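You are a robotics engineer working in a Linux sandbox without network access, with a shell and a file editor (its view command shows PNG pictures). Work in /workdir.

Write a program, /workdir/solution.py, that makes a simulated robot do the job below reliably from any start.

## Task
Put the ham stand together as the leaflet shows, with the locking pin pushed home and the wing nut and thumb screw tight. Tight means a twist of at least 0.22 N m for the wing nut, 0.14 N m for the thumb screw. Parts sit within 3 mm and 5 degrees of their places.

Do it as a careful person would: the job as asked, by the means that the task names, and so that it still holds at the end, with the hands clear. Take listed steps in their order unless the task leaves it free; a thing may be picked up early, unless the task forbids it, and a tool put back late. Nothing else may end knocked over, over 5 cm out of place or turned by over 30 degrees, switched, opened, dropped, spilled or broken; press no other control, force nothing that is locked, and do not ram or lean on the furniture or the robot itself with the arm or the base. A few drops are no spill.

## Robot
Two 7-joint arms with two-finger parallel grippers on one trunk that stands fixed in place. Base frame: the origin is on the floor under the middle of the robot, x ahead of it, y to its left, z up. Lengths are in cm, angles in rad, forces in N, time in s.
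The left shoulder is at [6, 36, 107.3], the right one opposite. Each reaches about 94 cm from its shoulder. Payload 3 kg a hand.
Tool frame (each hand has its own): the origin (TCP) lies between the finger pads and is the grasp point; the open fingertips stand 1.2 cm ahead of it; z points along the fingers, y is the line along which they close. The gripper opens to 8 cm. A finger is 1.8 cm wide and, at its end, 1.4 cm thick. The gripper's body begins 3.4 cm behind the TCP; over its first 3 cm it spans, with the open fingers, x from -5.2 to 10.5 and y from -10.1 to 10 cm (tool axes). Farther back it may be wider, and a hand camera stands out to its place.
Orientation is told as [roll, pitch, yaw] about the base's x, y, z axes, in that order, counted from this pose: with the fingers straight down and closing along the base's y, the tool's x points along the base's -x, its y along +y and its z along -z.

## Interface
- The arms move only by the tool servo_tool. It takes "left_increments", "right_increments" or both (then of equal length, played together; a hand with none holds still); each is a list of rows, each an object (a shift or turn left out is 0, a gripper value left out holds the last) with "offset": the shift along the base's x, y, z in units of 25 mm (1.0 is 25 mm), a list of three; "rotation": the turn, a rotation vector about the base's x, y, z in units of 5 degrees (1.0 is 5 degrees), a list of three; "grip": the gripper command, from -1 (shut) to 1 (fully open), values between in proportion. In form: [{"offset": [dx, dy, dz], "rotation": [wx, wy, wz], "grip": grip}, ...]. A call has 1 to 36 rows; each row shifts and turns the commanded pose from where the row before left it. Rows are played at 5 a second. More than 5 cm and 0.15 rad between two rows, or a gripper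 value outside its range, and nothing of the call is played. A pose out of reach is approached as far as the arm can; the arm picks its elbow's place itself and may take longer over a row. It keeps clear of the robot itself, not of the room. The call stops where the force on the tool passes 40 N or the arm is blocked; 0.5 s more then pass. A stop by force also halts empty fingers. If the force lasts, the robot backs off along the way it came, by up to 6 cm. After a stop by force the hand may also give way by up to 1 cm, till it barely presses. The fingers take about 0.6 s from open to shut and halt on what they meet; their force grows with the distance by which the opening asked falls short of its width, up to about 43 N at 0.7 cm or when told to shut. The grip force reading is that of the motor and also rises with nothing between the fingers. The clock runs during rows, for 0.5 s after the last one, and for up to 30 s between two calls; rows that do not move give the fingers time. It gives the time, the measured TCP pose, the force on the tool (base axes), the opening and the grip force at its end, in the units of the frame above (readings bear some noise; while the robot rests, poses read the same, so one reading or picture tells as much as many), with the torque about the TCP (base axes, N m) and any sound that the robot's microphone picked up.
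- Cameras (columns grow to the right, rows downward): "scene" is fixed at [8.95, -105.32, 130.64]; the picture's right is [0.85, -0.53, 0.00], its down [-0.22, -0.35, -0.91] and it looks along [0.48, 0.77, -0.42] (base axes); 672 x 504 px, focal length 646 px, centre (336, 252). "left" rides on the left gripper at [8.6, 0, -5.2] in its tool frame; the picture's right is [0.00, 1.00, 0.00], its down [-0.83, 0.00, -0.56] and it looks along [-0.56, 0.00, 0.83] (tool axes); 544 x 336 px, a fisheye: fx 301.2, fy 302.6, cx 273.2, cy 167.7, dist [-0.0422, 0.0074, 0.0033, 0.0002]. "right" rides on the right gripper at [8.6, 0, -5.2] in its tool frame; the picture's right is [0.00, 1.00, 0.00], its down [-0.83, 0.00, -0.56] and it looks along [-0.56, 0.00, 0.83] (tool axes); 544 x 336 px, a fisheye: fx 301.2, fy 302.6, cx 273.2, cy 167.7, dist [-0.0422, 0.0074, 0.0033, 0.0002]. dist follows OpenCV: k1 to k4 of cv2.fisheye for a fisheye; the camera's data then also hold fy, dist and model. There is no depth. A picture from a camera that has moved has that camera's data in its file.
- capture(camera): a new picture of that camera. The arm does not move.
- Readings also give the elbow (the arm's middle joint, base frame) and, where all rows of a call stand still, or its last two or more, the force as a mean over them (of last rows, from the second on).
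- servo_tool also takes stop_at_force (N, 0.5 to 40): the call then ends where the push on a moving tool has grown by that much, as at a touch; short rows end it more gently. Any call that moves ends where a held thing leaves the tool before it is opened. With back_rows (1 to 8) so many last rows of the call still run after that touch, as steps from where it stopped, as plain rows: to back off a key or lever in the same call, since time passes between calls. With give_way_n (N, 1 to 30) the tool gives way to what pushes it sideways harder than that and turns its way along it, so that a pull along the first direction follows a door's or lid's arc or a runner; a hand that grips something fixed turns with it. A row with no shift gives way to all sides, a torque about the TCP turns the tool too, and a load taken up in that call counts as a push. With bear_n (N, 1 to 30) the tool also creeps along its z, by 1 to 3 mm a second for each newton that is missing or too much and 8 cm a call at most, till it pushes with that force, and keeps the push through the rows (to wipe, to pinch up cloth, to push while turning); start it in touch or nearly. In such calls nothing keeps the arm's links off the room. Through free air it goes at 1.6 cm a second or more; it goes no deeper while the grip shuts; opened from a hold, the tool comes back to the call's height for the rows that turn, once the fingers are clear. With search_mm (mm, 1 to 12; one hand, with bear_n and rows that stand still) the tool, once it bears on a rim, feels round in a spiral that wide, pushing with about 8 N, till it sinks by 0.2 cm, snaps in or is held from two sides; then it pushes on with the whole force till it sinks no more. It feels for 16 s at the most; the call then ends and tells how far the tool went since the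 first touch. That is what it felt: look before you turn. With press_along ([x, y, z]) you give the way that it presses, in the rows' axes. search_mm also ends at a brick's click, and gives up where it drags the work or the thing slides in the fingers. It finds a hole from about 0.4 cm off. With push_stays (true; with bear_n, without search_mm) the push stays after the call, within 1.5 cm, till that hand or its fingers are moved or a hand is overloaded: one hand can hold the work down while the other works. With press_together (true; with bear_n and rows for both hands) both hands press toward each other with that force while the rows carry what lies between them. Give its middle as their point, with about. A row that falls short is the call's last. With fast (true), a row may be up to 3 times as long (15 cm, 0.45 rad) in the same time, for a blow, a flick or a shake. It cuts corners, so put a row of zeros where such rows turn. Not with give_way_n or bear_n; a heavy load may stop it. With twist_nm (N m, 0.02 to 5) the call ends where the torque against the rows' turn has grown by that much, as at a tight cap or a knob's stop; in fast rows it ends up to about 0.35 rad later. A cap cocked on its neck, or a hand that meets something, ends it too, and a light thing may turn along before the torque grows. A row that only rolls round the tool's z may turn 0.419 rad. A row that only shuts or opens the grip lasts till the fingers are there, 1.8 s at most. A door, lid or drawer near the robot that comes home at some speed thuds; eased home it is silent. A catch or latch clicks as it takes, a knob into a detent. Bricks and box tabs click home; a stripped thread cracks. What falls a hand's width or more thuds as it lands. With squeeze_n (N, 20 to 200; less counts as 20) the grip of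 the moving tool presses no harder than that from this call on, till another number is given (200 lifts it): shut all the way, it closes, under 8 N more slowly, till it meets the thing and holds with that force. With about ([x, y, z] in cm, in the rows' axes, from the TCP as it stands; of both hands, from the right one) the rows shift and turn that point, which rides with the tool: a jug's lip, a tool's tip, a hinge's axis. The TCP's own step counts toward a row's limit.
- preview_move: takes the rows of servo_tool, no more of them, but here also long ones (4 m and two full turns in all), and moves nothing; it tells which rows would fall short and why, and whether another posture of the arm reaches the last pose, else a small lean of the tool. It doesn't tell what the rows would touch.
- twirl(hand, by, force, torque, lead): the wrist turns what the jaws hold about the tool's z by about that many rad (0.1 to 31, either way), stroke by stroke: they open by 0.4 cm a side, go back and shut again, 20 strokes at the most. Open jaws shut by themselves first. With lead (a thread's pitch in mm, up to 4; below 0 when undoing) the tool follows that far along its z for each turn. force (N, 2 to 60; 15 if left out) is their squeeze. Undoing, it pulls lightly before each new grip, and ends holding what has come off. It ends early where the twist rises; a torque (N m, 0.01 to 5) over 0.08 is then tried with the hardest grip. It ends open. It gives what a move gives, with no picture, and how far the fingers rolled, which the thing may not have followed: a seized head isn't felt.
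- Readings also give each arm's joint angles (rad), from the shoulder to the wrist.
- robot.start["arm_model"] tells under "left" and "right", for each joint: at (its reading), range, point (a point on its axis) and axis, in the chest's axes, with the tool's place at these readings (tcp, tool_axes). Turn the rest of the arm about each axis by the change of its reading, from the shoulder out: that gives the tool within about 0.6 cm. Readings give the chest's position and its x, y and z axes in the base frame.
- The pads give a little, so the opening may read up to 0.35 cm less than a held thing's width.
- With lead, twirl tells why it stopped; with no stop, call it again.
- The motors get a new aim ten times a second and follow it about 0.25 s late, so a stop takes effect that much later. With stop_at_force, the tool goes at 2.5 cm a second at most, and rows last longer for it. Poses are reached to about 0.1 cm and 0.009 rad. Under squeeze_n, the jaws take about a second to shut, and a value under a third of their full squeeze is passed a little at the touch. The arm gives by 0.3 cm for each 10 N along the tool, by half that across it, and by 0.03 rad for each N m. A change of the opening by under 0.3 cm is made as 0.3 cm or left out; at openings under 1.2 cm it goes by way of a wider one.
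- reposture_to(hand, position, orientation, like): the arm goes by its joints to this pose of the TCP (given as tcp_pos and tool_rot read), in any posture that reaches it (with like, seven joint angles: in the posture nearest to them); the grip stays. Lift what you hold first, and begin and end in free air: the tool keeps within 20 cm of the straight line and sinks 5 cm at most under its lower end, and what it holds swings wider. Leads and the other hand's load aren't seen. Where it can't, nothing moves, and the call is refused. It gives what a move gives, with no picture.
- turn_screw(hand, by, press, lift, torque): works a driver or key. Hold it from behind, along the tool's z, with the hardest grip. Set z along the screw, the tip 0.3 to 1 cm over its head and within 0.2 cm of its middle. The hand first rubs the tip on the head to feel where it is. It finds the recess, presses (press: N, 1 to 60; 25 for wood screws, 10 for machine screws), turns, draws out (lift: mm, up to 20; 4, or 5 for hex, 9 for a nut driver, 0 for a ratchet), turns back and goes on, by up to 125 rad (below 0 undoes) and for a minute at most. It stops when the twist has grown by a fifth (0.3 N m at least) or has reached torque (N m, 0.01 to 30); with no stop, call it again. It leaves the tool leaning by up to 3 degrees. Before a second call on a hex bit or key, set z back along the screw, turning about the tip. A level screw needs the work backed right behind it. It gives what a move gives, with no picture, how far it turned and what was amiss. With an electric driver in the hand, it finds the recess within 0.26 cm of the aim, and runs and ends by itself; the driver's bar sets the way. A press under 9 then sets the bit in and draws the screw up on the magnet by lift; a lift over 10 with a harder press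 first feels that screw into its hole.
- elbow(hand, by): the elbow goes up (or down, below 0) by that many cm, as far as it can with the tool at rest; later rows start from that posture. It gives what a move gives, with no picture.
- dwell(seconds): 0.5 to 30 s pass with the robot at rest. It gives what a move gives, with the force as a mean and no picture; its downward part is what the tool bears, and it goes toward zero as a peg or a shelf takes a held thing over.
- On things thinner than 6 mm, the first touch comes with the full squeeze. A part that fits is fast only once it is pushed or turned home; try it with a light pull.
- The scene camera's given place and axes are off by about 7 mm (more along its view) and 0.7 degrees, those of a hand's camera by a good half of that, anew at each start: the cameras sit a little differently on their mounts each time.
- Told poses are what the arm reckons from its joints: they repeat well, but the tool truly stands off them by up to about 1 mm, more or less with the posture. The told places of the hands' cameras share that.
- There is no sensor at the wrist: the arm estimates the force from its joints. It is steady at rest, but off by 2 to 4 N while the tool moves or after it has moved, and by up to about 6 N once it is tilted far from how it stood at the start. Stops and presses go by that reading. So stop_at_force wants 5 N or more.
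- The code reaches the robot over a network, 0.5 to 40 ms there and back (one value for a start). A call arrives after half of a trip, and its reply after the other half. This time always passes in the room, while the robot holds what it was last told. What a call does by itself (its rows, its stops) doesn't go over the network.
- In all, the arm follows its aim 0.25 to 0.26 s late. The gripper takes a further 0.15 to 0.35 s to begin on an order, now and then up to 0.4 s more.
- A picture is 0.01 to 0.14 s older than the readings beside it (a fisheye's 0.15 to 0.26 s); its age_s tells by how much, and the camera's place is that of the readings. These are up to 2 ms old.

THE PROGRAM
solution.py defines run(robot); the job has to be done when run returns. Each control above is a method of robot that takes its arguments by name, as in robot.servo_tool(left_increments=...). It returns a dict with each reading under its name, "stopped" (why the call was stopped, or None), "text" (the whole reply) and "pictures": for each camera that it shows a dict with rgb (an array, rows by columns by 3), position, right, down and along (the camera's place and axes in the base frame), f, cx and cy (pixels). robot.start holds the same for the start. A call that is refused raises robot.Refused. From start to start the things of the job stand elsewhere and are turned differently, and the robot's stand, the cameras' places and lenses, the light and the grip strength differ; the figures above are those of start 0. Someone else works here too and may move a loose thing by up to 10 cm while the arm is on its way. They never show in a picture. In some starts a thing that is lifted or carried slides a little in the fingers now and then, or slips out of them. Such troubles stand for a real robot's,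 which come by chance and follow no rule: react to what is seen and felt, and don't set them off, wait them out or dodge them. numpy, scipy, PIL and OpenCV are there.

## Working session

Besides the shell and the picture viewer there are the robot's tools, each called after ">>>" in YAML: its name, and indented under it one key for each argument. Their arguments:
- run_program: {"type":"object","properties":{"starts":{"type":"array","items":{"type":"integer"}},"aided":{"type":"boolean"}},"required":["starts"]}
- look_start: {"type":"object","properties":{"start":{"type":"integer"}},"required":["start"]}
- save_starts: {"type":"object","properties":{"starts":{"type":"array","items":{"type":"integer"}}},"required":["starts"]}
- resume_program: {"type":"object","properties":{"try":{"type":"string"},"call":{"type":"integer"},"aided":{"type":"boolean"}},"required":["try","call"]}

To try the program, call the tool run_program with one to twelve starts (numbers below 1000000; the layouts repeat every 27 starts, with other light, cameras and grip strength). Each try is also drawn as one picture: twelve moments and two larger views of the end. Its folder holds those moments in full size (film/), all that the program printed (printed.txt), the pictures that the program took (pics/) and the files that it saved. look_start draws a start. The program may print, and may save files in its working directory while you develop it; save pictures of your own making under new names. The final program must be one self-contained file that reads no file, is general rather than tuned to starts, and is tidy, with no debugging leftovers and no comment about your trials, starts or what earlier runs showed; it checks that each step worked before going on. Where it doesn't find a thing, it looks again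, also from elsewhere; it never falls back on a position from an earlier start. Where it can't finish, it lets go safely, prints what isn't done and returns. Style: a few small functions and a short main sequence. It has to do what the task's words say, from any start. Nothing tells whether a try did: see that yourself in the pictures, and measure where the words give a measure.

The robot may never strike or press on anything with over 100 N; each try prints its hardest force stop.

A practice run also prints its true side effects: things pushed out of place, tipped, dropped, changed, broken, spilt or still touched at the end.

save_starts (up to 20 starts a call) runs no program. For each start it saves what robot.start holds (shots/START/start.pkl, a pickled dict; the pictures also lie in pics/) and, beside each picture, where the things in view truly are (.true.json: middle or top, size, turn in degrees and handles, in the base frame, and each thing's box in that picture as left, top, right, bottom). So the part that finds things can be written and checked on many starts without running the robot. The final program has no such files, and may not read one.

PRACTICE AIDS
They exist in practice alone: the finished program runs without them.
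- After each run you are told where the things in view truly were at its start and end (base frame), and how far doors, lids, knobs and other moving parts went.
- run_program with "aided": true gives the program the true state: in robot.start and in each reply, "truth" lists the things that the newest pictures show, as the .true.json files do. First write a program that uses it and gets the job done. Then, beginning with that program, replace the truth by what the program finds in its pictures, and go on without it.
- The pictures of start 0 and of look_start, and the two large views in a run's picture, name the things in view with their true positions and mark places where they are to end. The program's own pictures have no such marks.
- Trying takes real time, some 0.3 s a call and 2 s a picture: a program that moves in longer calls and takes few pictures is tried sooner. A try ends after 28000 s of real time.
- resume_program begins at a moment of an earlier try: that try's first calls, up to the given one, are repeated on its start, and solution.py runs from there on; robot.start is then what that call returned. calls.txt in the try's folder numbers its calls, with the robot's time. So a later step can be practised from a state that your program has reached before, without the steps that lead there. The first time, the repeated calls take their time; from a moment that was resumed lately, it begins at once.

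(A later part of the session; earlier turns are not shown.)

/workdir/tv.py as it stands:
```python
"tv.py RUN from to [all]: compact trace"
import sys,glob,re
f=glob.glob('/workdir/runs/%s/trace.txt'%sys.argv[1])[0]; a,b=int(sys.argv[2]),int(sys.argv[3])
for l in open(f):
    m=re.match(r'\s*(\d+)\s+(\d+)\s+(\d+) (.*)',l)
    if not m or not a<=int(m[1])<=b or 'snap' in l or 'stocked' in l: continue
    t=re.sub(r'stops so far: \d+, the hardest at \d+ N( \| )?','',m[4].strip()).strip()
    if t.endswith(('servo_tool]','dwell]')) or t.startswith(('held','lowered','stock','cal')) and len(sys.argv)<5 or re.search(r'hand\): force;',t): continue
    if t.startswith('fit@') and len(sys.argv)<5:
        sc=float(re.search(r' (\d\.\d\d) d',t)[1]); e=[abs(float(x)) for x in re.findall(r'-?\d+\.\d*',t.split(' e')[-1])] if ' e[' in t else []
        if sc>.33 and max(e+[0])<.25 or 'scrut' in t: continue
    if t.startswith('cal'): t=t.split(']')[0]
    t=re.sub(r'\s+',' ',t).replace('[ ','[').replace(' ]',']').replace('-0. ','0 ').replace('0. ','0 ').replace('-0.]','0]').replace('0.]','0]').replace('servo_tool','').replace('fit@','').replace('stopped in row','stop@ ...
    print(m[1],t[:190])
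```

```bash
cd /workdir; python tv.py 033_start0 0 900 | cut -c1-170 | head -150
```

```text
42 close collar 0.53 [67. 31.5 81.4]
51 close wing nut 0.45 [70.7 20.2 82.7]
60 close dish 0.46 [58.7 37.5 81.3]
67 INSTALL first block
67 pick first block left cost 5.9 w6.00 at [0 -0.7 4.09] z [0 0.26 -0.97] to [60 -26. 83.]
101 inspected [0.06 0.04 0.59]
101 INSTALL second block
101 pick second block left cost 6.0 w6.00 at [0 0 2.19] z [0 -0.26 -0.97] to [57. 4. 84.]
125 pick second block right cost 0.6 w6.00 at [0 -0.4 3.4] z [0 0 -1.] to [69. -26. 83.]
142 align v33 base 0.27 d[0 0 0] [0 0 0] e[0 0 0.1]
145 align v34 base 0.26 d[0 0 0] [0 0 0] e[0 0 0.1]
153 bear right 5 [-0.06 0.02 -0.32] [0.1 0.2 -0.1] [[-1.2, 0.8, 0.8]] [1.12 0.08 0.35]
154 [154 ] the right tool went since the first touch: [-0.17, 0.24, 0.0]
154 bear right 6 3 [-0.17 0.22 -1.18] [-0.1 -1.6 1.5] [[-2.0, 1.9, 5.4]] [-0.07 0.29 1.95]
158 inspect v35 base 0.18 d[0 0 0] [0 0 0] e[0.2 -0.2 0.1]
161 inspected [-0.01 0.03 0.98]
161 INSTALL spike
161 pick spike right cost 1.7 w2.36 at [0 0 2.95] z [0 0 -1.] to [65. -26. 81.]
177 align v39 spike 0.32 d[0.01 0.01 0.01] [1. 1.1 0] e[-0.1 0 0]
191 inspected [0.03 0.03 0.25]
191 INSTALL dish
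191 pick dish left cost 1.1 w7.00 at [0 0 1.7] z [0 0 -1.] to [64. -13. 83.]
221 inspected [-0.12 0.02 0.23]
221 INSTALL upright
221 pick upright left cost 0.6 w3.00 at [-1. 0 19.2] z [0 0 -1.] to [63. 0 81.]
247 bear left 5 [0.01 -0.02 0] [0 0 0] [[-0.6, 1.0, 1.9]] [0.03 0.1 0.3]
251 inspected [0.01 0.05 0.27]
251 INSTALL pin
251 pick pin left cost 8.3 w1.96 at [0.35 0 7.] z [-0.87 0 -0.5] to [65. 0 85.]
296 bear right 20 [0.03 0.05 0] [0.1 -0.1 0] [[-1.1, -1.5, -1.9], [-1.0, -2.0, 21.2]]
297 bear left 10 [0.42 -0.05 0.03] [0 -0.1 -0.1] [[-10.2, -0.1, -0.4], [-1.0, -2.2, 21.4]] [4.93 0.09 0.2]
298 bear left 16 [0.43 0.03 0.03] [0 0 0] [[-13.0, 0.3, -0.6], [1.0, -0.3, 19.0]] [4.5 0.11 0.2]
299 bear left 22 [3.53 0.24 -0.02] [0.1 0 0.2] [[-15.3, 2.7, 2.4], [1.0, -1.1, 20.1]] [0.96 0.07 0.28]
300 bear left 28 [1.49 0.11 0] [0.1 0.4 -0.5] [[-30.2, 6.1, 1.9], [7.7, -0.6, 19.3]] [-0.53 0.11 0.37]
303 [303 ] stop@ 1 (right hand): the force on the tool passed its limit at 40 N (the readings are from after the stop); 
306 inspect v60 pin 0.23 d[0 0 0] [0 0 0] e[-0.1 -0.1 0]
306 inspect v60 base 0.18 d[0 0 0] [0 0 0] e[-0.4 0 0.1]
310 inspect v61 base 0.23 d[0 0 0] [0 0 0] e[-0.4 0 0.1]
313 inspect v62 base 0.21 d[0 0 0] [0 0 0] e[-0.4 0 0.1]
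313 Trouble: the pin is not in its place
313 at run:1664 work:1655 install:1640 lock:1521 inspect:1373
357 close pin 0.64 [65.6 0.2 85.]
363 INSTALL pin
363 INSTALL collar
363 pick collar left cost 0.6 w2.20 at [3.05 0 7.1] z [0 0 -1.] to [63. -2. 101.]
389 inspected [0.08 0.04 0.38]
389 INSTALL washer
389 pick washer right cost 6.9 w2.45 at [0 0 1.05] z [0 0 -1.] to [63. 1. 102.]
416 inspected [-0.04 0.06 0.99]
416 INSTALL wing nut
416 pick wing nut left cost 7.3 w3.94 at [0 0.95 0.88] z [0 -1. 0] to [63. 1. 102.]
421 check v88 wing nut 0.25 d[0 0 0] [0 0 0] e[0.6 0.2 -0.1]
427 check v90 wing nut 0.24 d[0 0 0] [0 0 0] e[0.6 0.2 -0.1]
427 Trouble: the wing nut is not where it was
427 at run:1664 work:1655 install:1640 spin_on:1567 offer:1386 fetch:1341 pick:1225 take:1218 seize:1200 check:1013
471 close wing nut 0.43 [70 19.9 82.4]
478 INSTALL wing nut
478 pick wing nut left cost 9.5 w3.92 at [-0.19 -0.93 1.4] z [0.2 0.98 0] to [63. 1. 102.]
502 align v109 upright 0.24 d[0 0 0] [0 0 0] e[0 0.1 0.1]
506 bear left 5 [-0.03 -0.09 -0.58] [-0.1 0.2 -0.2] [[1.7, -2.9, 5.0]] [0.97 0.11 0.29]
510 inspected [1.05 0.12 0.26]
520 twist 4 0.13 5.45
521 stroke 60 of 60 idle 0.13 w1.50 [0.4, -1.1, 0.8] False
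524 stroke 60 of 60 idle 0.12 w1.46 [0.0, 0.4, 1.9] False
527 stroke 60 of 60 idle 0.13 w3.84 [1.3, -0.4, 0.4] False
530 stroke 60 of 60 idle 0.13 w1.50 [2.0, -1.6, 2.4] False
533 stroke 60 of 60 idle 0.13 w1.44 [-0.1, -1.2, 2.0] False
536 stroke 60 of 60 idle 0.15 w3.84 [0.6, -1.8, 1.1] False
539 stroke 60 of 60 idle 0.16 w1.48 [0.4, -0.7, 1.1] False
542 stroke 60 of 60 idle 0.17 w1.46 [-1.4, 0.5, 1.2] False
545 stroke 60 of 60 idle 0.18 w3.86 [0.4, -0.5, 1.1] False
548 stroke 60 of 60 idle 0.18 w1.50 [0.1, -0.4, 0.6] False
551 stroke 60 of 60 idle 0.18 w1.46 [0.8, 0.5, 0.8] False
554 stroke 60 of 60 idle 0.17 w3.84 [-0.5, -1.7, -1.0] False
557 stroke 60 of 60 idle 0.16 w1.48 [1.5, -0.1, 1.1] False
560 stroke 60 of 60 idle 0.15 w1.44 [0.4, -0.9, 0.1] False
563 stroke 60 of 60 idle 0.16 w3.84 [1.0, -1.6, 2.2] False
566 stroke 60 of 60 idle 0.17 w1.48 [1.0, -0.6, 1.2] False
569 stroke 60 of 60 idle 0.16 w1.44 [1.3, -0.9, 1.6] False
572 stroke 60 of 60 idle 0.15 w3.86 [1.4, -1.0, 0.5] False
575 stroke 60 of 60 idle 0.16 w1.50 [-0.1, -0.2, 1.0] False
578 stroke 60 of 60 idle 0.15 w1.46 [1.1, 0.1, 2.4] False
581 stroke 60 of 60 idle 0.14 w3.84 [-0.7, -1.7, 2.5] False
584 stroke 60 of 60 idle 0.15 w1.50 [0.9, -0.5, 2.0] False
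587 stroke 60 of 60 idle 0.15 w1.46 [2.3, -1.0, 0.8] False
590 stroke 60 of 60 idle 0.15 w3.84 [1.0, -1.4, 1.2] False
593 stroke 60 of 60 idle 0.15 w1.48 [1.0, -0.4, 0.7] False
596 stroke 60 of 60 idle 0.15 w1.46 [1.6, 0.1, 1.6] False
599 stroke 60 of 60 idle 0.15 w3.84 [2.2, -0.7, 0.4] False
602 stroke 60 of 60 idle 0.15 w1.48 [-1.1, -0.5, 1.4] False
605 stroke 60 of 60 idle 0.15 w1.44 [2.3, -0.3, -0.2] False
608 stroke 60 of 60 idle 0.15 w3.84 [1.7, 0.1, 0.9] False
611 stroke 60 of 60 idle 0.15 w1.48 [0.7, -0.5, 0.3] False
614 stroke 60 of 60 idle 0.15 w1.46 [0.8, 0.2, 0.5] False
617 stroke 60 of 60 idle 0.15 w3.84 [0.5, -1.3, -0.9] False
620 stroke 60 of 60 idle 0.15 w1.50 [2.8, 0.7, 0.6] False
623 stroke 60 of 60 idle 0.15 w1.46 [2.1, -0.4, 0.0] False
626 stroke 60 of 60 idle 0.15 w3.84 [0.0, -0.8, 0.3] False
629 [629 ] stop@ 4 (right hand): the torque grew by the amount asked; 
631 twist 2 0.1 1.46
632 [632 ] stop@ 2 (right hand): the torque grew by the amount asked; 
634 twist 2 0.11 1.43
635 [635 ] stop@ 2 (right hand): the torque grew by the amount asked; 
637 twist 2 0.0 1.41
638 [638 ] stop@ 2 (right hand): the torque grew by the amount asked; 
640 twist 2 0.26 1.39
641 [641 ] stop@ 2 (right hand): the torque grew by the amount asked; 
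643 twist 2 0.08 1.39
644 [644 ] stop@ 1 (right hand): the torque grew by the amount asked; 
646 twist 2 0.08 1.39
647 [647 ] stop@ 1 (right hand): the torque grew by the amount asked; 
649 twist 2 0.12 1.39
650 [650 ] stop@ 1 (right hand): the torque grew by the amount asked; 
652 twist 2 0.1 1.39
653 [653 ] stop@ 1 (right hand): the torque grew by the amount asked; 
655 twist 2 0.28 1.39
656 [656 ] stop@ 1 (right hand): the torque grew by the amount asked; 
658 twist 2 0.41 1.39
659 [659 ] stop@ 1 (right hand): the torque grew by the amount asked; 
661 twist 2 0.48 1.39
662 [662 ] stop@ 1 (right hand): the torque grew by the amount asked; 
664 twist 2 0.6 1.41
665 [665 ] stop@ 1 (right hand): the torque grew by the amount asked; 
667 twist 2 0.66 1.41
667 stroke 55 of 60 idle 0.15 w1.41 [1.3, -1.3, 0.9] True
671 inspect v112 wing nut 0.26 d[0 0 0] [0 0 0] e[-0.2 -0.1 0.2]
671 inspect v112 wing nut 0.27 d[0 0 0] [0 0 0] e[-0.2 -0.1 0.2]
671 inspect v112 wing nut 0.30 d[0.09 0.04 -0.07] [-0.5 -1.5 0.5] e[-0.1 -0.1 0.1]
671 inspect v112 wing nut 0.29 d[0.09 0.02 -0.05] [-0.3 -0.6 12.1] e[-0.1 -0.1 0.2]
671 inspect v112 wing nut 0.28 d[0.1 0.03 -0.06] [-0.9 0.9 -0.7] e[-0.1 -0.1 0.2]
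671 inspected [0.21 0.1 0.39]
671 INSTALL thumb screw
671 pick thumb screw left cost 0.7 w2.90 at [0 0 3.95] z [0 0 -1.] to [64. -5. 107.]
676 check v113 thumb screw 0.23 d[0 0 0] [0 0 0] e[0 0 -0.1]
682 check v115 thumb screw 0.26 d[0 0 0] [0 0 0] e[0 0 -0.1]
682 Trouble: the thumb screw is not where it was
682 at run:1664 work:1655 install:1640 drive_in:1588 offer:1386 fetch:1341 pick:1225 take:1218 seize:1200 check:1013
722 INSTALL thumb screw
722 pick thumb screw left cost 0.7 w2.90 at [0 0 3.95] z [0 0 -1.] to [63. -5. 107.]
745 align v131 thumb screw 0.30 d[0.03 0 0.01] [-0.2 -1.7 1.6] e[-0.1 0 0.1]
745 align v131 thumb screw 0.32 d[0 0 0] [0 0 0] e[-0.1 0 0.1]
752 bear left 5 [0 -0.01 0] [0 0 0] [[0.6, 0.7, 4.0]] [0.86 0.07 0.19]
756 inspected [0.73 0.1 2.1]
762 TWIRL {'stopped': None, 'clock': 1539.5, 'left_tcp_pos': [63.42, -5.29, 110.88], 'left_tool_rot': [-0.01, 0.005, 1.962], 'left_contact_force': [-0.7, -1.3, -3.4], 'le
762 [762 twirl] fingers rolled: 19.199 | strokes: 7
763 TWIRL {'stopped': None, 'clock': 1604.1, 'left_tcp_pos': [63.34, -5.39, 110.78], 'left_tool_rot': [-0.01, 0.007, 2.133], 'left_contact_force': [-2.3, 0.0, -1.4], 'lef
763 [763 twirl] fingers rolled: 15.533 | strokes: 6
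764 TWIRL {'stopped': 'the twist at the wrist rose to the torque asked for', 'clock': 1630.1, 'left_tcp_pos': [63.32, -5.36, 110.83], 'left_tool_rot': [0.002, 0.014, -3.1
764 [764 twirl] fingers rolled: 2.374 | strokes: 3 | stopped: the twist at the wrist rose to the torque asked for
768 inspected [-0.2 0.16 1.82]
```

```bash
cd /workdir; grep TWIRL runs/033_start0/trace.txt | cut -c1-1100; python tv.py 033_start0 768 900 | cut -c1-170 | head -50; grep -n "cal " runs/033_start0/trace.txt | cut -c1-330
```

```text
 762 1540 1773    TWIRL {'stopped': None, 'clock': 1539.5, 'left_tcp_pos': [63.42, -5.29, 110.88], 'left_tool_rot': [-0.01, 0.005, 1.962], 'left_contact_force': [-0.7, -1.3, -3.4], 'left_mean force': [-0.63, -1.4, -3.57], 'left_wrist_torque': [0.06, -0.05, -0.29], 'left_grip_width': 4.46, 'left_finger_force': 0.1, 'right_tcp_pos': [35.97, -51.96, 115.99], 'right_tool_rot': [-0.003, -0.002, 0.003], 'right_contact_force': [-0.1, -0.4, 2.1], 'right_mean force': [-0.05, -0.44, 2.17], 'right_wrist_torque': [0.12, 0.11, 0.24], 'right_grip_width': 2.32, 'right_finger_force': 0.1, 'stops so far': '1, the hardest at 40 N', 'fingers rolled': 19.199, 'strokes': 7} -51.96, 115.99] | right_tool_rot: [-0.003, -0.002, 0.003] | right_contact_force: [-0.1, -0.4, 2.1] | right_mean force: [-0.05, -0.44, 2.17] | right_wrist_torque: [0.12, 0.11, 0.24] | right_grip_width: 2.32 | right_finger_force: 0.1 | right_joint angles: [-0.065, -0.75, -0.325, 2.484, -0.225, 1.384, -0.267] | right_elbow: [-10.0, -37.59, 135.7] | chest position: [0.01, 0.01, 107.3] | chest axes: [[1.0, 0.0, 0.0], [0.0, 1.0, 0.0], [0.0,
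 763 1604 1841    TWIRL {'stopped': None, 'clock': 1604.1, 'left_tcp_pos': [63.34, -5.39, 110.78], 'left_tool_rot': [-0.01, 0.007, 2.133], 'left_contact_force': [-2.3, 0.0, -1.4], 'left_mean force': [-2.01, -0.55, -1.34], 'left_wrist_torque': [0.01, -0.18, -0.17], 'left_grip_width': 4.46, 'left_finger_force': 0.0, 'right_tcp_pos': [35.96, -51.97, 115.99], 'right_tool_rot': [-0.003, -0.002, 0.003], 'right_contact_force': [0.5, -0.6, 2.3], 'right_mean force': [0.42, -0.61, 2.35], 'right_wrist_torque': [0.01, 0.11, 0.31], 'right_grip_width': 2.32, 'right_finger_force': 0.2, 'stops so far': '1, the hardest at 40 N', 'fingers rolled': 15.533, 'strokes': 6} , -51.97, 115.99] | right_tool_rot: [-0.003, -0.002, 0.003] | right_contact_force: [0.5, -0.6, 2.3] | right_mean force: [0.42, -0.61, 2.35] | right_wrist_torque: [0.01, 0.11, 0.31] | right_grip_width: 2.32 | right_finger_force: 0.2 | right_joint angles: [-0.065, -0.75, -0.325, 2.484, -0.225, 1.384, -0.267] | right_elbow: [-10.0, -37.59, 135.7] | chest position: [0.01, 0.01, 107.3] | chest axes: [[1.0, 0.0, 0.0], [0.0, 1.0, 0.0], [0.0, 0
 764 1630 1867    TWIRL {'stopped': 'the twist at the wrist rose to the torque asked for', 'clock': 1630.1, 'left_tcp_pos': [63.32, -5.36, 110.83], 'left_tool_rot': [0.002, 0.014, -3.115], 'left_contact_force': [-0.7, 2.0, -2.1], 'left_mean force': [-0.53, 2.15, -2.24], 'left_wrist_torque': [-0.13, -0.26, -0.15], 'left_grip_width': 4.45, 'left_finger_force': 0.0, 'right_tcp_pos': [35.96, -51.97, 115.99], 'right_tool_rot': [-0.003, -0.002, 0.003], 'right_contact_force': [0.1, -0.5, 2.9], 'right_mean force': [0.12, -0.51, 2.97], 'right_wrist_torque': [0.13, 0.04, 0.26], 'right_grip_width': 2.32, 'right_finger_force': 0.1, 'stops so far': '1, the hardest at 40 N', 'fingers rolled': 2.374, 'strokes':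 3} ght_contact_force: [0.1, -0.5, 2.9] | right_mean force: [0.12, -0.51, 2.97] | right_wrist_torque: [0.13, 0.04, 0.26] | right_grip_width: 2.32 | right_finger_force: 0.1 | right_joint angles: [-0.065, -0.75, -0.325, 2.484, -0.225, 1.384, -0.267] | right_elbow: [-10.0, -37.59, 135.7] | chest position: [0.01, 0.01, 107.3] | chest axes: [[1.0, 0.0, 0.0], [0.0, 1.0, 0.0], [0.0, 0.0, 1.0]] | sto
768 inspected [-0.2 0.16 1.82]
806 Trouble: the washer is out of its place
806 at run:1664 work:1648 take_stock:1171 review:1151
849 close washer 0.5 [63.2 0.7 101.4]
856 INSTALL washer
896 The ham stand is together.
896 clock 1956 real 2142
2:  32   75   88    cal [0.46 0.53] boa bas[0. 0. 0.]
9:  67  216  312    cal [0.61 0.54 0.65 0.5  0.5  0.54 0.55 0.51 0.54 0.54 0.41 0.52] boa bas[0. 0. 0.] upr[-0.   0.   0.1] pin[ 0. -0.  0.] spi[ 0. -0.  0.] fir[ 0.  -0.   0.1] sec[ 0.  -0.   0.1] thu[ 0.  -0.  -0.1] was[0. 0. 0.] col[-0.   0.   0.1] win[ 0.  -0.   0.1] dis[ 0.  -0.  -0.1]
125: 348  678  838    cal [0.57 0.51 0.52 0.46 0.49 0.47 0.53] boa[ 0. -0. -0.] bas[ 0.  0. -0.] fir[ 0. -0.  0.] sec[-0.  0.  0.] spi[0.  0.1 0. ] dis[ 0.1 -0.   0. ] upr[-0.   0.   0.1]
128: 363  705  864    cal [0.59 0.52 0.51 0.47 0.48 0.47 0.51 0.52 0.58 0.42 0.54 0.62] boa[-0.  0. -0.] bas[ 0. -0. -0.] fir[ 0. -0.  0.] sec[-0.  0.  0.] spi[0.  0.1 0. ] dis[0.1 0.1 0. ] upr[-0.   0.   0.1] col[-0.  -0.1  0.1] thu[-0.  -0.  -0.1] win[ 0. -0.  0.] was[-0.  -0.1  0. ] pin[-0.1  0.  -0. ]
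168: 461  908 1073    cal [0.59 0.51 0.52 0.45 0.48 0.46 0.52 0.59 0.46 0.23] boa[ 0. -0.  0.] bas[ 0.  0. -0.] fir[0. 0. 0.] sec[-0.   0.1  0.1] spi[0.1 0.1 0. ] dis[0.1 0.1 0.1] upr[-0.   0.1  0.1] pin[-0.  0. -0.] col[-0.   0.   0.1] was[ 0.2  0.2 -0.2]
171: 478  960 1123    cal [0.6  0.5  0.52 0.45 0.48 0.47 0.52 0.58 0.51 0.33 0.55 0.43] boa[ 0. -0.  0.] bas[ 0.  0. -0.] fir[0. 0. 0.] sec[-0.   0.1  0.1] spi[0.  0.1 0. ] dis[0.1 0.2 0.1] upr[-0.   0.1  0.1] pin[-0.  0. -0.] col[-0.   0.   0.1] was[ 0.1  0.2 -0.2] thu[-0.   0.  -0.1] win[ 0.  -0.1  0. ]
283: 716 1402 1635    cal [0.6  0.5  0.55 0.45 0.49 0.45 0.52 0.55 0.4  0.29 0.45] boa bas[ 0. -0.  0.] fir[ 0.  -0.   0.1] sec[-0.   0.   0.1] spi[0.1 0.1 0. ] dis[0.1 0.  0.1] upr[-0.   0.   0.1] pin[-0.   0.1 -0. ] col[-0.   0.   0.1] was[ 0.   0.  -0.3] win[-0.1 -0.   0.1]
284: 722 1416 1647    cal [0.61 0.51 0.55 0.45 0.49 0.44 0.5  0.55 0.52 0.43 0.44 0.55] boa[ 0. -0. -0.] bas[0. 0. 0.] fir[ 0.  -0.   0.1] sec[-0.   0.   0.1] spi[0.1 0.1 0. ] dis[ 0.1 -0.   0.1] upr[-0.   0.   0.1] pin[-0.1  0.1 -0. ] col[-0.   0.   0.1] was[-0.   0.  -0.3] win[-0.1 -0.   0.1] thu[-0.   0.  -0.1]
314: 800 1712 1934    cal [0.61 0.52 0.52 0.45 0.49 0.44 0.54 0.55 0.42 0.27 0.45 0.52] boa[-0. -0. -0.] bas[ 0.  0. -0.] fir[0. 0. 0.] sec[-0.1  0.1  0.1] spi[0.  0.1 0. ] dis[ 0.1 -0.   0.1] upr[0.  0.  0.1] pin[-0.  0. -0.] col[0.  0.1 0.1] was[ 0.1  0.1 -0.3] win[0.1 0.  0.1] thu[ 0.  -0.1 -0.1]
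315: 806 1724 1944    cal [0.61 0.53 0.51 0.45 0.5  0.45 0.52 0.54 0.47 0.37 0.52 0.5 ] boa bas[ 0.  0. -0.] fir[ 0. -0.  0.] sec[-0.   0.   0.1] spi[0.  0.1 0. ] dis[ 0.1 -0.   0.1] upr[0.  0.  0.1] pin[-0.1 -0.  -0. ] col[0.  0.1 0.1] was[ 0.1  0.  -0.4] win[ 0.  -0.   0.1] thu[ 0.1  0.  -0.1]
320: 839 1805 2011    cal [0.61 0.5  0.54 0.44 0.48 0.45 0.53 0.54 0.47 0.42 0.32] boa bas[ 0.  0. -0.] fir[0.  0.  0.1] sec[-0.   0.1  0.1] spi[0.1 0.1 0. ] dis[0.1 0.  0.1] upr[0.1 0.1 0.1] pin[-0.  0. -0.] col[0.  0.1 0.1] win[0.1 0.  0.1] thu[ 0.1  0.1 -0.1]
323: 856 1852 2048    cal [0.63 0.52 0.53 0.45 0.48 0.46 0.49 0.54 0.54 0.52 0.3  0.44] boa bas[ 0.  0. -0.] fir[ 0.  -0.   0.1] sec[-0.   0.   0.1] spi[0.  0.1 0. ] dis[ 0.1 -0.   0.2] upr[0.  0.  0.1] pin[-0.1  0.   0. ] col[-0.   0.1  0.1] win[ 0.  -0.   0.1] thu[ 0.1  0.  -0.1] was[ 0.   0.  -0.1]
328: 889 1932 2122    cal [0.61 0.52 0.53 0.44 0.52 0.47 0.53 0.51 0.47 0.44 0.3  0.34] boa bas[0. 0. 0.] fir[ 0. -0.  0.] sec[-0.   0.   0.1] spi[0.1 0.1 0. ] dis[0.1 0.  0.2] upr[0.  0.  0.1] pin[-0.  0. -0.] col[0.  0.1 0.1] win[0.1 0.  0.1] thu[ 0.1  0.  -0. ] was[ 0.1  0.  -0.1]
329: 895 1947 2137    cal [0.61 0.53 0.53 0.44 0.51 0.47 0.51 0.52 0.5  0.47 0.31 0.43] boa[-0. -0. -0.] bas[ 0.  0. -0.] fir[ 0. -0.  0.] sec[-0.   0.   0.1] spi[0.  0.1 0. ] dis[0.1 0.  0.2] upr[0.  0.  0.1] pin[-0.  0.  0.] col[0.  0.1 0.1] win[0. 0. 0.] thu[ 0.1  0.  -0. ] was[ 0.1  0.  -0.1]
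```

View /workdir/runs/033_start0/film.png

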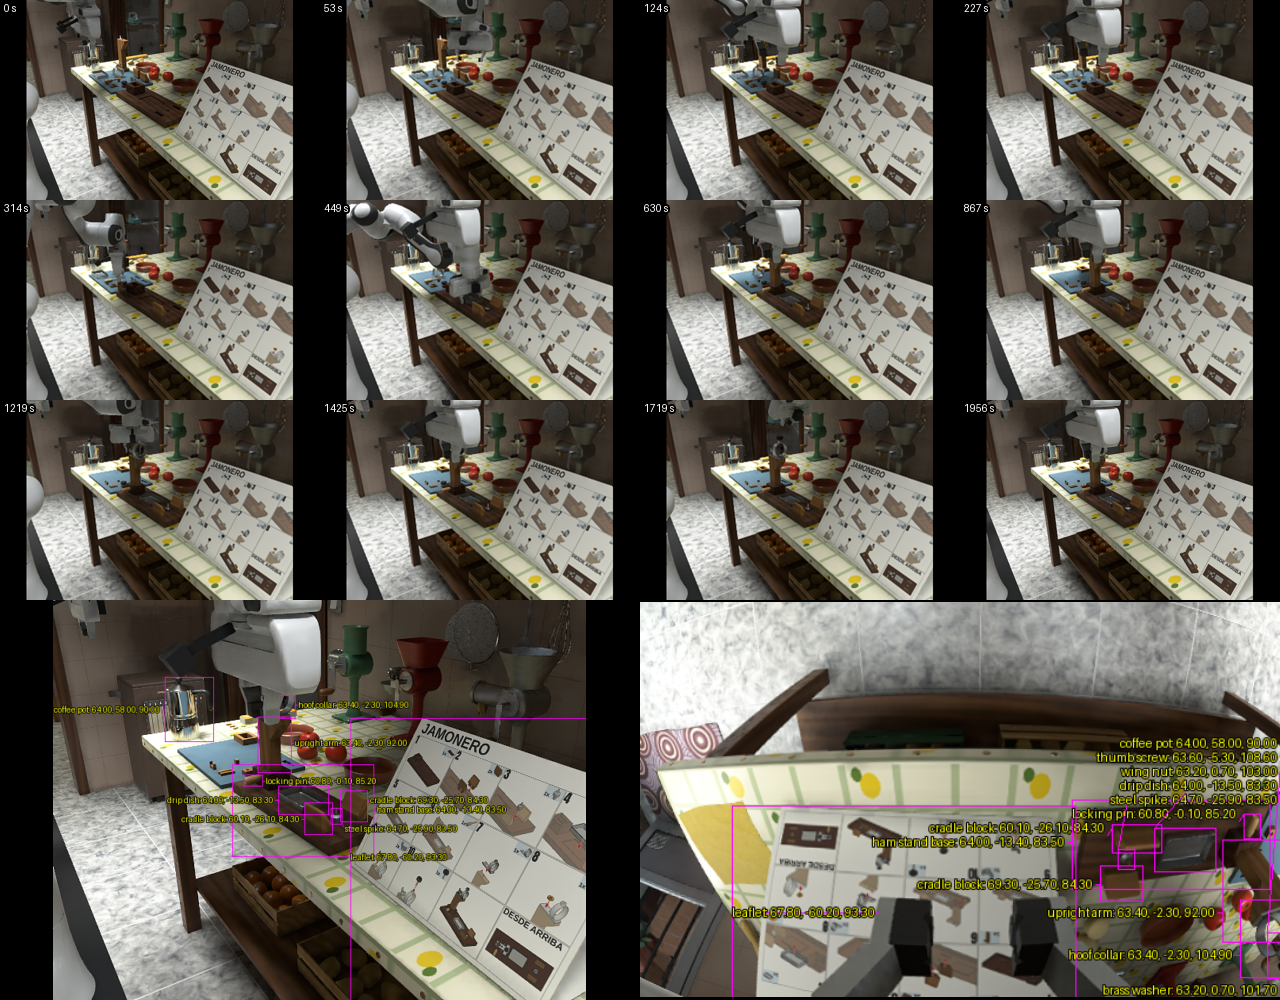

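```bash
cd /workdir; sed -n '/^ 296/,/^ 306/p' runs/033_start0/trace.txt | cut -c1-330; echo; python tv.py 033_start2 0 900 all | grep -v "fit@\|scrut" | cut -c1-200 | head -70
```

```text
 296  557  709    bear right 20  [0.03 0.05 0.  ] [ 0.1 -0.1  0. ] [[-1.1, -1.5, -1.9], [-1.0, -2.0, 21.2]] 
 297  562  717    bear left 10  [ 0.42 -0.05  0.03] [ 0.  -0.1 -0.1] [[-10.2, -0.1, -0.4], [-1.0, -2.2, 21.4]] [4.93 0.09 0.2 ]
 298  564  720    bear left 16  [0.43 0.03 0.03] [0. 0. 0.] [[-13.0, 0.3, -0.6], [1.0, -0.3, 19.0]] [4.5  0.11 0.2 ]
 299  568  730    bear left 22  [ 3.53  0.24 -0.02] [0.1 0.  0.2] [[-15.3, 2.7, 2.4], [1.0, -1.1, 20.1]] [0.96 0.07 0.28]
 300  573  740    bear left 28  [1.49 0.11 0.  ] [ 0.1  0.4 -0.5] [[-30.2, 6.1, 1.9], [7.7, -0.6, 19.3]] [-0.53  0.11  0.37]
 303  578  749    [303 servo_tool] stopped in row 1 (right hand): the force on the tool passed its limit at 40 N (the readings are from after the stop); the commanded pose is now the measured one
 306  580  752     fit@inspect v60 pin 0.23 d[0. 0. 0.] [0. 0. 0.] e[-0.1 -0.1  0. ]

0 stock (None,)
32 cal [0.49 0.55
42 close upright 0.59 [78.4 27.4 81.5]
51 close collar 0.55 [67. 26.6 81.5]
60 close wing nut 0.47 [52.9 9.9 81.1]
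69 close dish 0.46 [58.7 32.6 81.5]
76 cal [0.59 0.56 0.52 0.53 0.63 0.61 0.55 0.56 0.61 0.56 0.51 0.5 
82 check v24 base 0.44 d[0.01 0.02 0] [-0.1 0 0] e[0 0.1 0]
87 slide_base v25 base 0.19 d[0 0 0] [0 0 0] e[-5.9 -0.8 0]
87 slide_base v25 base 0.21 d[0 0 0] [0 0 0] e[-4.1 -0.3 0]
87 slide_base v25 base 0.45 d[2.18 0.17 0.03] [0.2 -0.1 -7.1] e[-0.1 0.2 0]
87 slide_base v25 base 0.45 d[0.3 0.08 0] [-0.1 -0.1 0.8] e[0 0.1 0]
87 slide_base v25 base 0.45 d[-1.57 0.36 0.01] [0 -0.1 8.8] e[-0.1 0.2 0]
87 slide_base v25 base 0.21 d[0 0 0] [0 0 0] e[3.3 -0.7 0]
90 slide_base v26 base 0.21 d[0 0 0] [0 0 0] e[-6.6 -1. 0]
90 slide_base v26 base 0.18 d[0 0 0] [0 0 0] e[-4.8 -0.4 0]
90 slide_base v26 base 0.28 d[1.23 0.37 -0.01] [0 0 -6.9] e[-1.8 0.3 0]
90 slide_base v26 base 0.50 d[1.04 0.15 0.01] [0 0 -3.8] e[-0.1 0.2 0]
90 slide_base v26 base 0.50 d[-0.83 0.29 -0.02] [-0.1 0 4.1] e[-0.1 0.1 0]
90 slide_base v26 base 0.20 d[0 0 0] [0 0 0] e[2.6 -0.6 0]
93 slide_base v27 base 0.22 d[0 0 0] [0 0 0] e[-7.8 -1.6 0]
93 slide_base v27 base 0.22 d[0 0 0] [0 0 0] e[-6.1 -0.8 0]
93 slide_base v27 base 0.20 d[0 0 0] [0 0 0] e[-4.3 -0.3 0]
93 slide_base v27 base 0.27 d[0 0 0] [0 0 0] e[-2.4 0 0]
93 slide_base v27 base 0.52 d[0.49 0.17 0.01] [0.1 0 -1.7] e[0 0.2 0]
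93 slide_base v27 base 0.52 d[-1.38 0.37 -0.01] [0 -0.1 6.3] e[0 0.2 0]
95 stock (None,)
128 cal [0.48 0.56
134 cal [0.62 0.56 0.63 0.54 0.52 0.51 0.59 0.58 0.59 0.54 0.58 0.55
140 check v40 base 0.48 d[0.05 0.01 0.02] [0 0 0] e[0.1 0 0]
145 slide_base v41 base 0.19 d[0 0 0] [0 0 0] e[-5.5 -0.8 0]
145 slide_base v41 base 0.22 d[0 0 0] [0 0 0] e[-3.7 -0.3 0]
145 slide_base v41 base 0.28 d[0.33 0.19 -0.02] [-0.1 0 -4.] e[-1.5 0.2 0]
145 slide_base v41 base 0.52 d[0.01 0.09 0.01] [0 0.1 -1.] e[0 0.1 0]
145 slide_base v41 base 0.52 d[-1.86 0.32 -0.01] [-0.1 0 6.9] e[0 0 0]
145 slide_base v41 base 0.19 d[0 0 0] [0 0 0] e[3.7 -0.8 0]
148 slide_base v42 base 0.20 d[0 0 0] [0 0 0] e[-6.4 -1.3 0]
148 slide_base v42 base 0.21 d[0 0 0] [0 0 0] e[-4.7 -0.6 0]
148 slide_base v42 base 0.22 d[0 0 0] [0 0 0] e[-2.8 -0.2 0]
148 slide_base v42 base 0.52 d[1. 0.09 0] [0 0 -5.5] e[0 0 0]
148 slide_base v42 base 0.52 d[-0.88 0.2 -0.01] [0.1 0.1 2.5] e[0 0.1 0]
148 slide_base v42 base 0.22 d[0 0 0] [0 0 0] e[2.8 -0.5 0]
150 stock (None,)
182 cal [0.48 0.56
188 cal [0.61 0.55 0.63 0.5 0.52 0.53 0.6 0.6 0.57 0.52 0.58 0.53
194 check v55 base 0.50 d[0.02 0.01 0] [0 0 0] e[0.1 0 0]
199 slide_base v56 base 0.21 d[0 0 0] [0 0 0] e[-5.5 -0.9 0]
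199 slide_base v56 base 0.20 d[0 0 0] [0 0 0] e[-3.7 -0.3 0]
199 slide_base v56 base 0.28 d[0 0 0] [0 0 0] e[-1.8 -0.1 0]
199 slide_base v56 base 0.51 d[-0.04 0.14 -0.01] [0 0 -0.8] e[0 0.1 0]
199 slide_base v56 base 0.51 d[-1.91 0.39 -0.01] [0 0 7.2] e[0 0.1 0]
199 slide_base v56 base 0.18 d[0 0 0] [0 0 0] e[3.7 -0.8 0]
202 slide_base v57 base 0.22 d[0 0 0] [0 0 0] e[-6.4 -1.1 0]
202 slide_base v57 base 0.21 d[0 0 0] [0 0 0] e[-4.6 -0.5 0]
202 slide_base v57 base 0.22 d[0 0 0] [0 0 0] e[-2.8 0 0]
202 slide_base v57 base 0.53 d[0.85 0.02 0] [-0.1 -0.1 -5.] e[-0.1 0.1 0]
202 slide_base v57 base 0.53 d[-1.03 0.17 0] [0.1 0 3.] e[-0.1 0.2 0]
202 slide_base v57 base 0.21 d[0 0 0] [0 0 0] e[2.8 -0.4 0]
204 stock (None,)
237 cal [0.46 0.55
243 cal [0.61 0.55 0.63 0.54 0.55 0.52 0.59 0.58 0.56 0.53 0.58 0.57
249 check v70 base 0.50 d[-0.02 0 0.01] [-0.1 0 0.1] e[-0.1 0 0]
254 slide_base v71 base 0.18 d[0 0 0] [0 0 0] e[-5.5 -0.7 0]
254 slide_base v71 base 0.23 d[0 0 0] [0 0 0] e[-3.7 -0.2 0]
254 slide_base v71 base 0.53 d[1.79 0.12 0.03] [0.1 0 -8.2] e[-0.1 0.2 0]
254 slide_base v71 base 0.53 d[-0.09 0.11 0] [0 0 -0.2] e[-0.1 0.2 0]
254 slide_base v71 base 0.53 d[-1.95 0.35 -0.03] [-0.1 0 7.8] e[-0.1 0.1 0]
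254 slide_base v71 base 0.18 d[0 0 0] [0 0 0] e[3.7 -0.8 0]
257 slide_base v72 base 0.21 d[0 0 0] [0 0 0] e[-6.4 -1.2 0]
257 slide_base v72 base 0.20 d[0 0 0] [0 0 0] e[-4.7 -0.5 0]
```

```bash
cd /workdir; python tv.py 033_start10 0 1200 | awk '!/stroke/ || NR%12==0' | cut -c1-170 | head -120
```

```text
42 close collar 0.54 [72. 31.4 81.5]
51 close thumb screw 0.46 [59.4 6.2 81.8]
60 close wing nut 0.58 [63. 27.4 81.5]
69 close dish 0.48 [63.7 37.3 81.5]
76 INSTALL first block
76 pick first block left cost 7.9 w6.00 at [0 -0.6 4.1] z [0 0 -1.] to [67. 3. 84.]
103 pick first block right cost 0.6 w6.00 at [0 -0.4 3.4] z [0 0 -1.] to [68. -27. 83.]
134 bear right 5 [-0.02 -0.01 -0.04] [-0.1 -0.1 -0.1] [[-0.2, 1.6, 3.6]] [1.5 0.1 0.14]
135 [135 ] the right tool went since the first touch: [-0.07, -0.05, -1.42] | stop@ 2 (right hand): it sank and bears again, or is held from two sides; 
135 bear right 6 3 [-0.06 -0.05 -1.43] [0.1 -0.4 0.5] [[-0.1, -0.8, 1.8]] [0.07 0.13 0.73]
139 inspected [0.06 0.13 0.51]
139 INSTALL second block
139 pick second block left cost 8.1 w6.00 at [0 -0.1 2.2] z [0 0 -1.] to [67. 3. 84.]
168 pick second block right cost 1.1 w6.00 at [0 -0.3 3.39] z [0 -0.26 -0.97] to [77. -28. 83.]
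195 bear right 5 [0.01 -0.01 -0.01] [0.2 0.3 0.1] [[3.3, 0.3, 4.9]] [0.04 0.09 0.72]
199 inspected [0.03 0.04 1.25]
199 INSTALL spike
199 pick spike right cost 2.2 w2.36 at [0.18 0 3.23] z [-0.26 0 -0.97] to [73. -28. 81.]
226 inspected [0 0.03 0.49]
226 INSTALL dish
226 pick dish left cost 5.0 w7.00 at [0.47 0 2.12] z [-0.5 0 -0.87] to [73. -15. 83.]
260 inspected [-0.14 0.08 1.17]
260 INSTALL upright
260 pick upright left cost 0.8 w3.00 at [0.9 0 19.19] z [0.26 0 -0.97] to [73. -2. 81.]
290 bear left 5 [-0.03 0.02 -0.69] [0 -0.1 0] [[-0.7, 0.4, -0.3]] [0.47 0.04 0.14]
295 inspected [-0.07 0.1 1.]
295 INSTALL pin
295 pick pin left cost 6.7 w1.96 at [0.35 0 7.] z [-0.87 0 -0.5] to [75. -2. 85.]
338 bear right 20 [0.04 -0.01 0] [0.1 -0.1 0.2] [[0.8, 0.8, 0.0], [-2.6, -1.5, 20.5]]
339 bear left 10 [0.51 -0.01 0] [0 0 0.2] [[-9.9, 3.4, 1.4], [-0.4, -0.2, 19.8]] [4.79 0.03 0.25]
340 bear left 16 [2.23 -0.02 0] [0 0.1 0] [[-9.9, 3.0, 2.0], [-0.5, -0.3, 19.6]] [2.56 0.03 0.27]
341 bear left 22 [2.44 -0.03 0] [0.1 0.1 -0.3] [[-20.8, 5.3, 3.3], [0.4, 0.1, 19.7]] [0.12 0.08 0.26]
342 bear left 28 [0.44 -0.02 0.02] [0.1 0.1 0.1] [[-27.9, 8.2, 4.2], [5.2, 0.1, 19.5]] [-0.32 0.08 0.35]
348 inspect v67 base 0.09 d[0 0 0] [0 0 0] e[-0.3 0 0]
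353 inspected [0 0.08 1.1]
353 INSTALL collar
353 pick collar left cost 1.4 w2.20 at [3.05 -0.1 7.09] z [0 0.26 -0.97] to [73. -4. 101.]
384 inspected [0.07 0.02 0.42]
384 INSTALL washer
384 pick washer right cost 5.9 w2.45 at [0 0 0.8] z [0 0 -1.] to [73. -1. 102.]
399 [399 ] stop@ 6 (right hand): the held thing left the tool; 
399 Trouble: the washer has slipped out
399 at run:1664 work:1655 install:1640 stand_in:1398 offer:1386 fetch:1341 pick:1226 move:483 follow:477 play:470 note:466
443 close washer 0.26 [64.6 15.8 81.4]
453 close washer 0.32 [88.3 -35.1 80]
463 close washer 0.22 [56.9 4.1 79.7]
473 close washer 0.3 [88.8 -11.8 79.9]
483 close washer 0.15 [88.7 11.9 80]
493 close washer 0.24 [59.6 54.2 79.7]
493 Trouble: the washer is not in sight
493 at run:1664 work:1648 take_stock:1169 locate:1139
537 close washer 0.54 [64.9 16. 82.1]
544 Trouble: the dish is out of its place
544 at run:1664 work:1648 take_stock:1171 review:1151
586 close dish 0.48 [73.1 -15. 82.4]
592 INSTALL dish
592 INSTALL washer
592 pick washer right cost 10.1 w2.45 at [0 0 1.05] z [0 0 -1.] to [73. -1. 102.]
621 inspected [-0.13 0.03 0.39]
621 INSTALL wing nut
621 pick wing nut left cost 0.9 w3.94 at [0 0.1 1.99] z [0 -0.26 -0.97] to [73. -1. 102.]
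651 bear left 5 [0.01 0.03 -0.74] [-0.4 0 0] [[0.3, 1.2, 4.5]] [0.87 0.03 0.32]
655 inspected [0.92 0.07 0.54]
665 twist 4 0.21 5.44
687 stroke 60 of 60 idle 0.03 w1.52 [1.1, 1.1, 1.0] False
723 stroke 60 of 60 idle 0.08 w1.52 [2.0, 1.8, 1.0] False
759 stroke 60 of 60 idle 0.06 w1.52 [0.5, 0.5, 0.7] False
774 [774 ] stop@ 5 (right hand): the held thing left the tool; 
776 twist 2 0.08 1.6
780 [780 ] stop@ 8 (right hand): the held thing left the tool; 
782 twist 2 0.07 1.58
786 [786 ] stop@ 4 (right hand): the torque grew by the amount asked; 
788 twist 2 0.08 3.82
789 [789 ] stop@ 5 (right hand): the held thing left the tool; 
791 twist 2 -0.05 1.6
795 [795 ] stop@ 8 (right hand): the held thing left the tool; 
797 twist 2 -0.11 2.24
801 [801 ] stop@ 9 (right hand): the held thing left the tool; 
803 twist 2 -0.02 2.42
807 [807 ] stop@ 9 (right hand): the held thing left the tool; 
809 twist 2 0.11 1.6
810 stroke 60 of 60 idle 0.06 w1.50 [1.4, 2.3, 1.3] False
813 [813 ] stop@ 6 (right hand): the torque grew by the amount asked; 
815 twist 2 0.0 3.8
816 [816 ] stop@ 4 (right hand): the held thing left the tool; 
818 twist 2 -0.01 1.62
822 [822 ] stop@ 9 (right hand): the held thing left the tool; 
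824 twist 2 -0.04 1.6
828 [828 ] stop@ 9 (right hand): the held thing left the tool; 
830 twist 2 -0.03 1.62
834 [834 ] stop@ 9 (right hand): the held thing left the tool; 
836 twist 2 -0.04 2.06
840 [840 ] stop@ 9 (right hand): the held thing left the tool; 
842 twist 2 -0.01 1.66
846 [846 ] stop@ 5 (right hand): the torque grew by the amount asked; 
848 twist 2 0.0 3.86
849 [849 ] stop@ 3 (right hand): the held thing left the tool; 
851 twist 2 -0.04 2.52
855 [855 ] stop@ 5 (right hand): the torque grew by the amount asked; 
857 twist 2 -0.09 3.86
858 [858 ] stop@ 6 (right hand): the held thing left the tool; 
860 twist 2 -0.04 1.66
864 [864 ] stop@ 5 (right hand): the torque grew by the amount asked; 
866 twist 2 0.06 3.88
867 [867 ] stop@ 6 (right hand): the held thing left the tool; 
869 twist 2 -0.16 2.34
872 [872 ] stop@ 4 (right hand): the torque grew by the amount asked; 
874 twist 2 0.04 3.82
875 [875 ] stop@ 3 (right hand): the torque grew by the amount asked; 
877 twist 2 -0.02 3.84
878 [878 ] stop@ 3 (right hand): the torque grew by the amount asked; 
880 twist 2 -0.04 3.86
881 [881 ] stop@ 3 (right hand): the torque grew by the amount asked; 
883 twist 2 -0.02 3.86
884 [884 ] stop@ 5 (right hand): the held thing left the tool; 
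886 twist 2 -0.15 2.44
890 [890 ] stop@ 4 (right hand): the torque grew by the amount asked; 
892 twist 2 -0.1 3.82
893 [893 ] stop@ 3 (right hand): the torque grew by the amount asked; 
895 twist 2 -0.06 3.84
```

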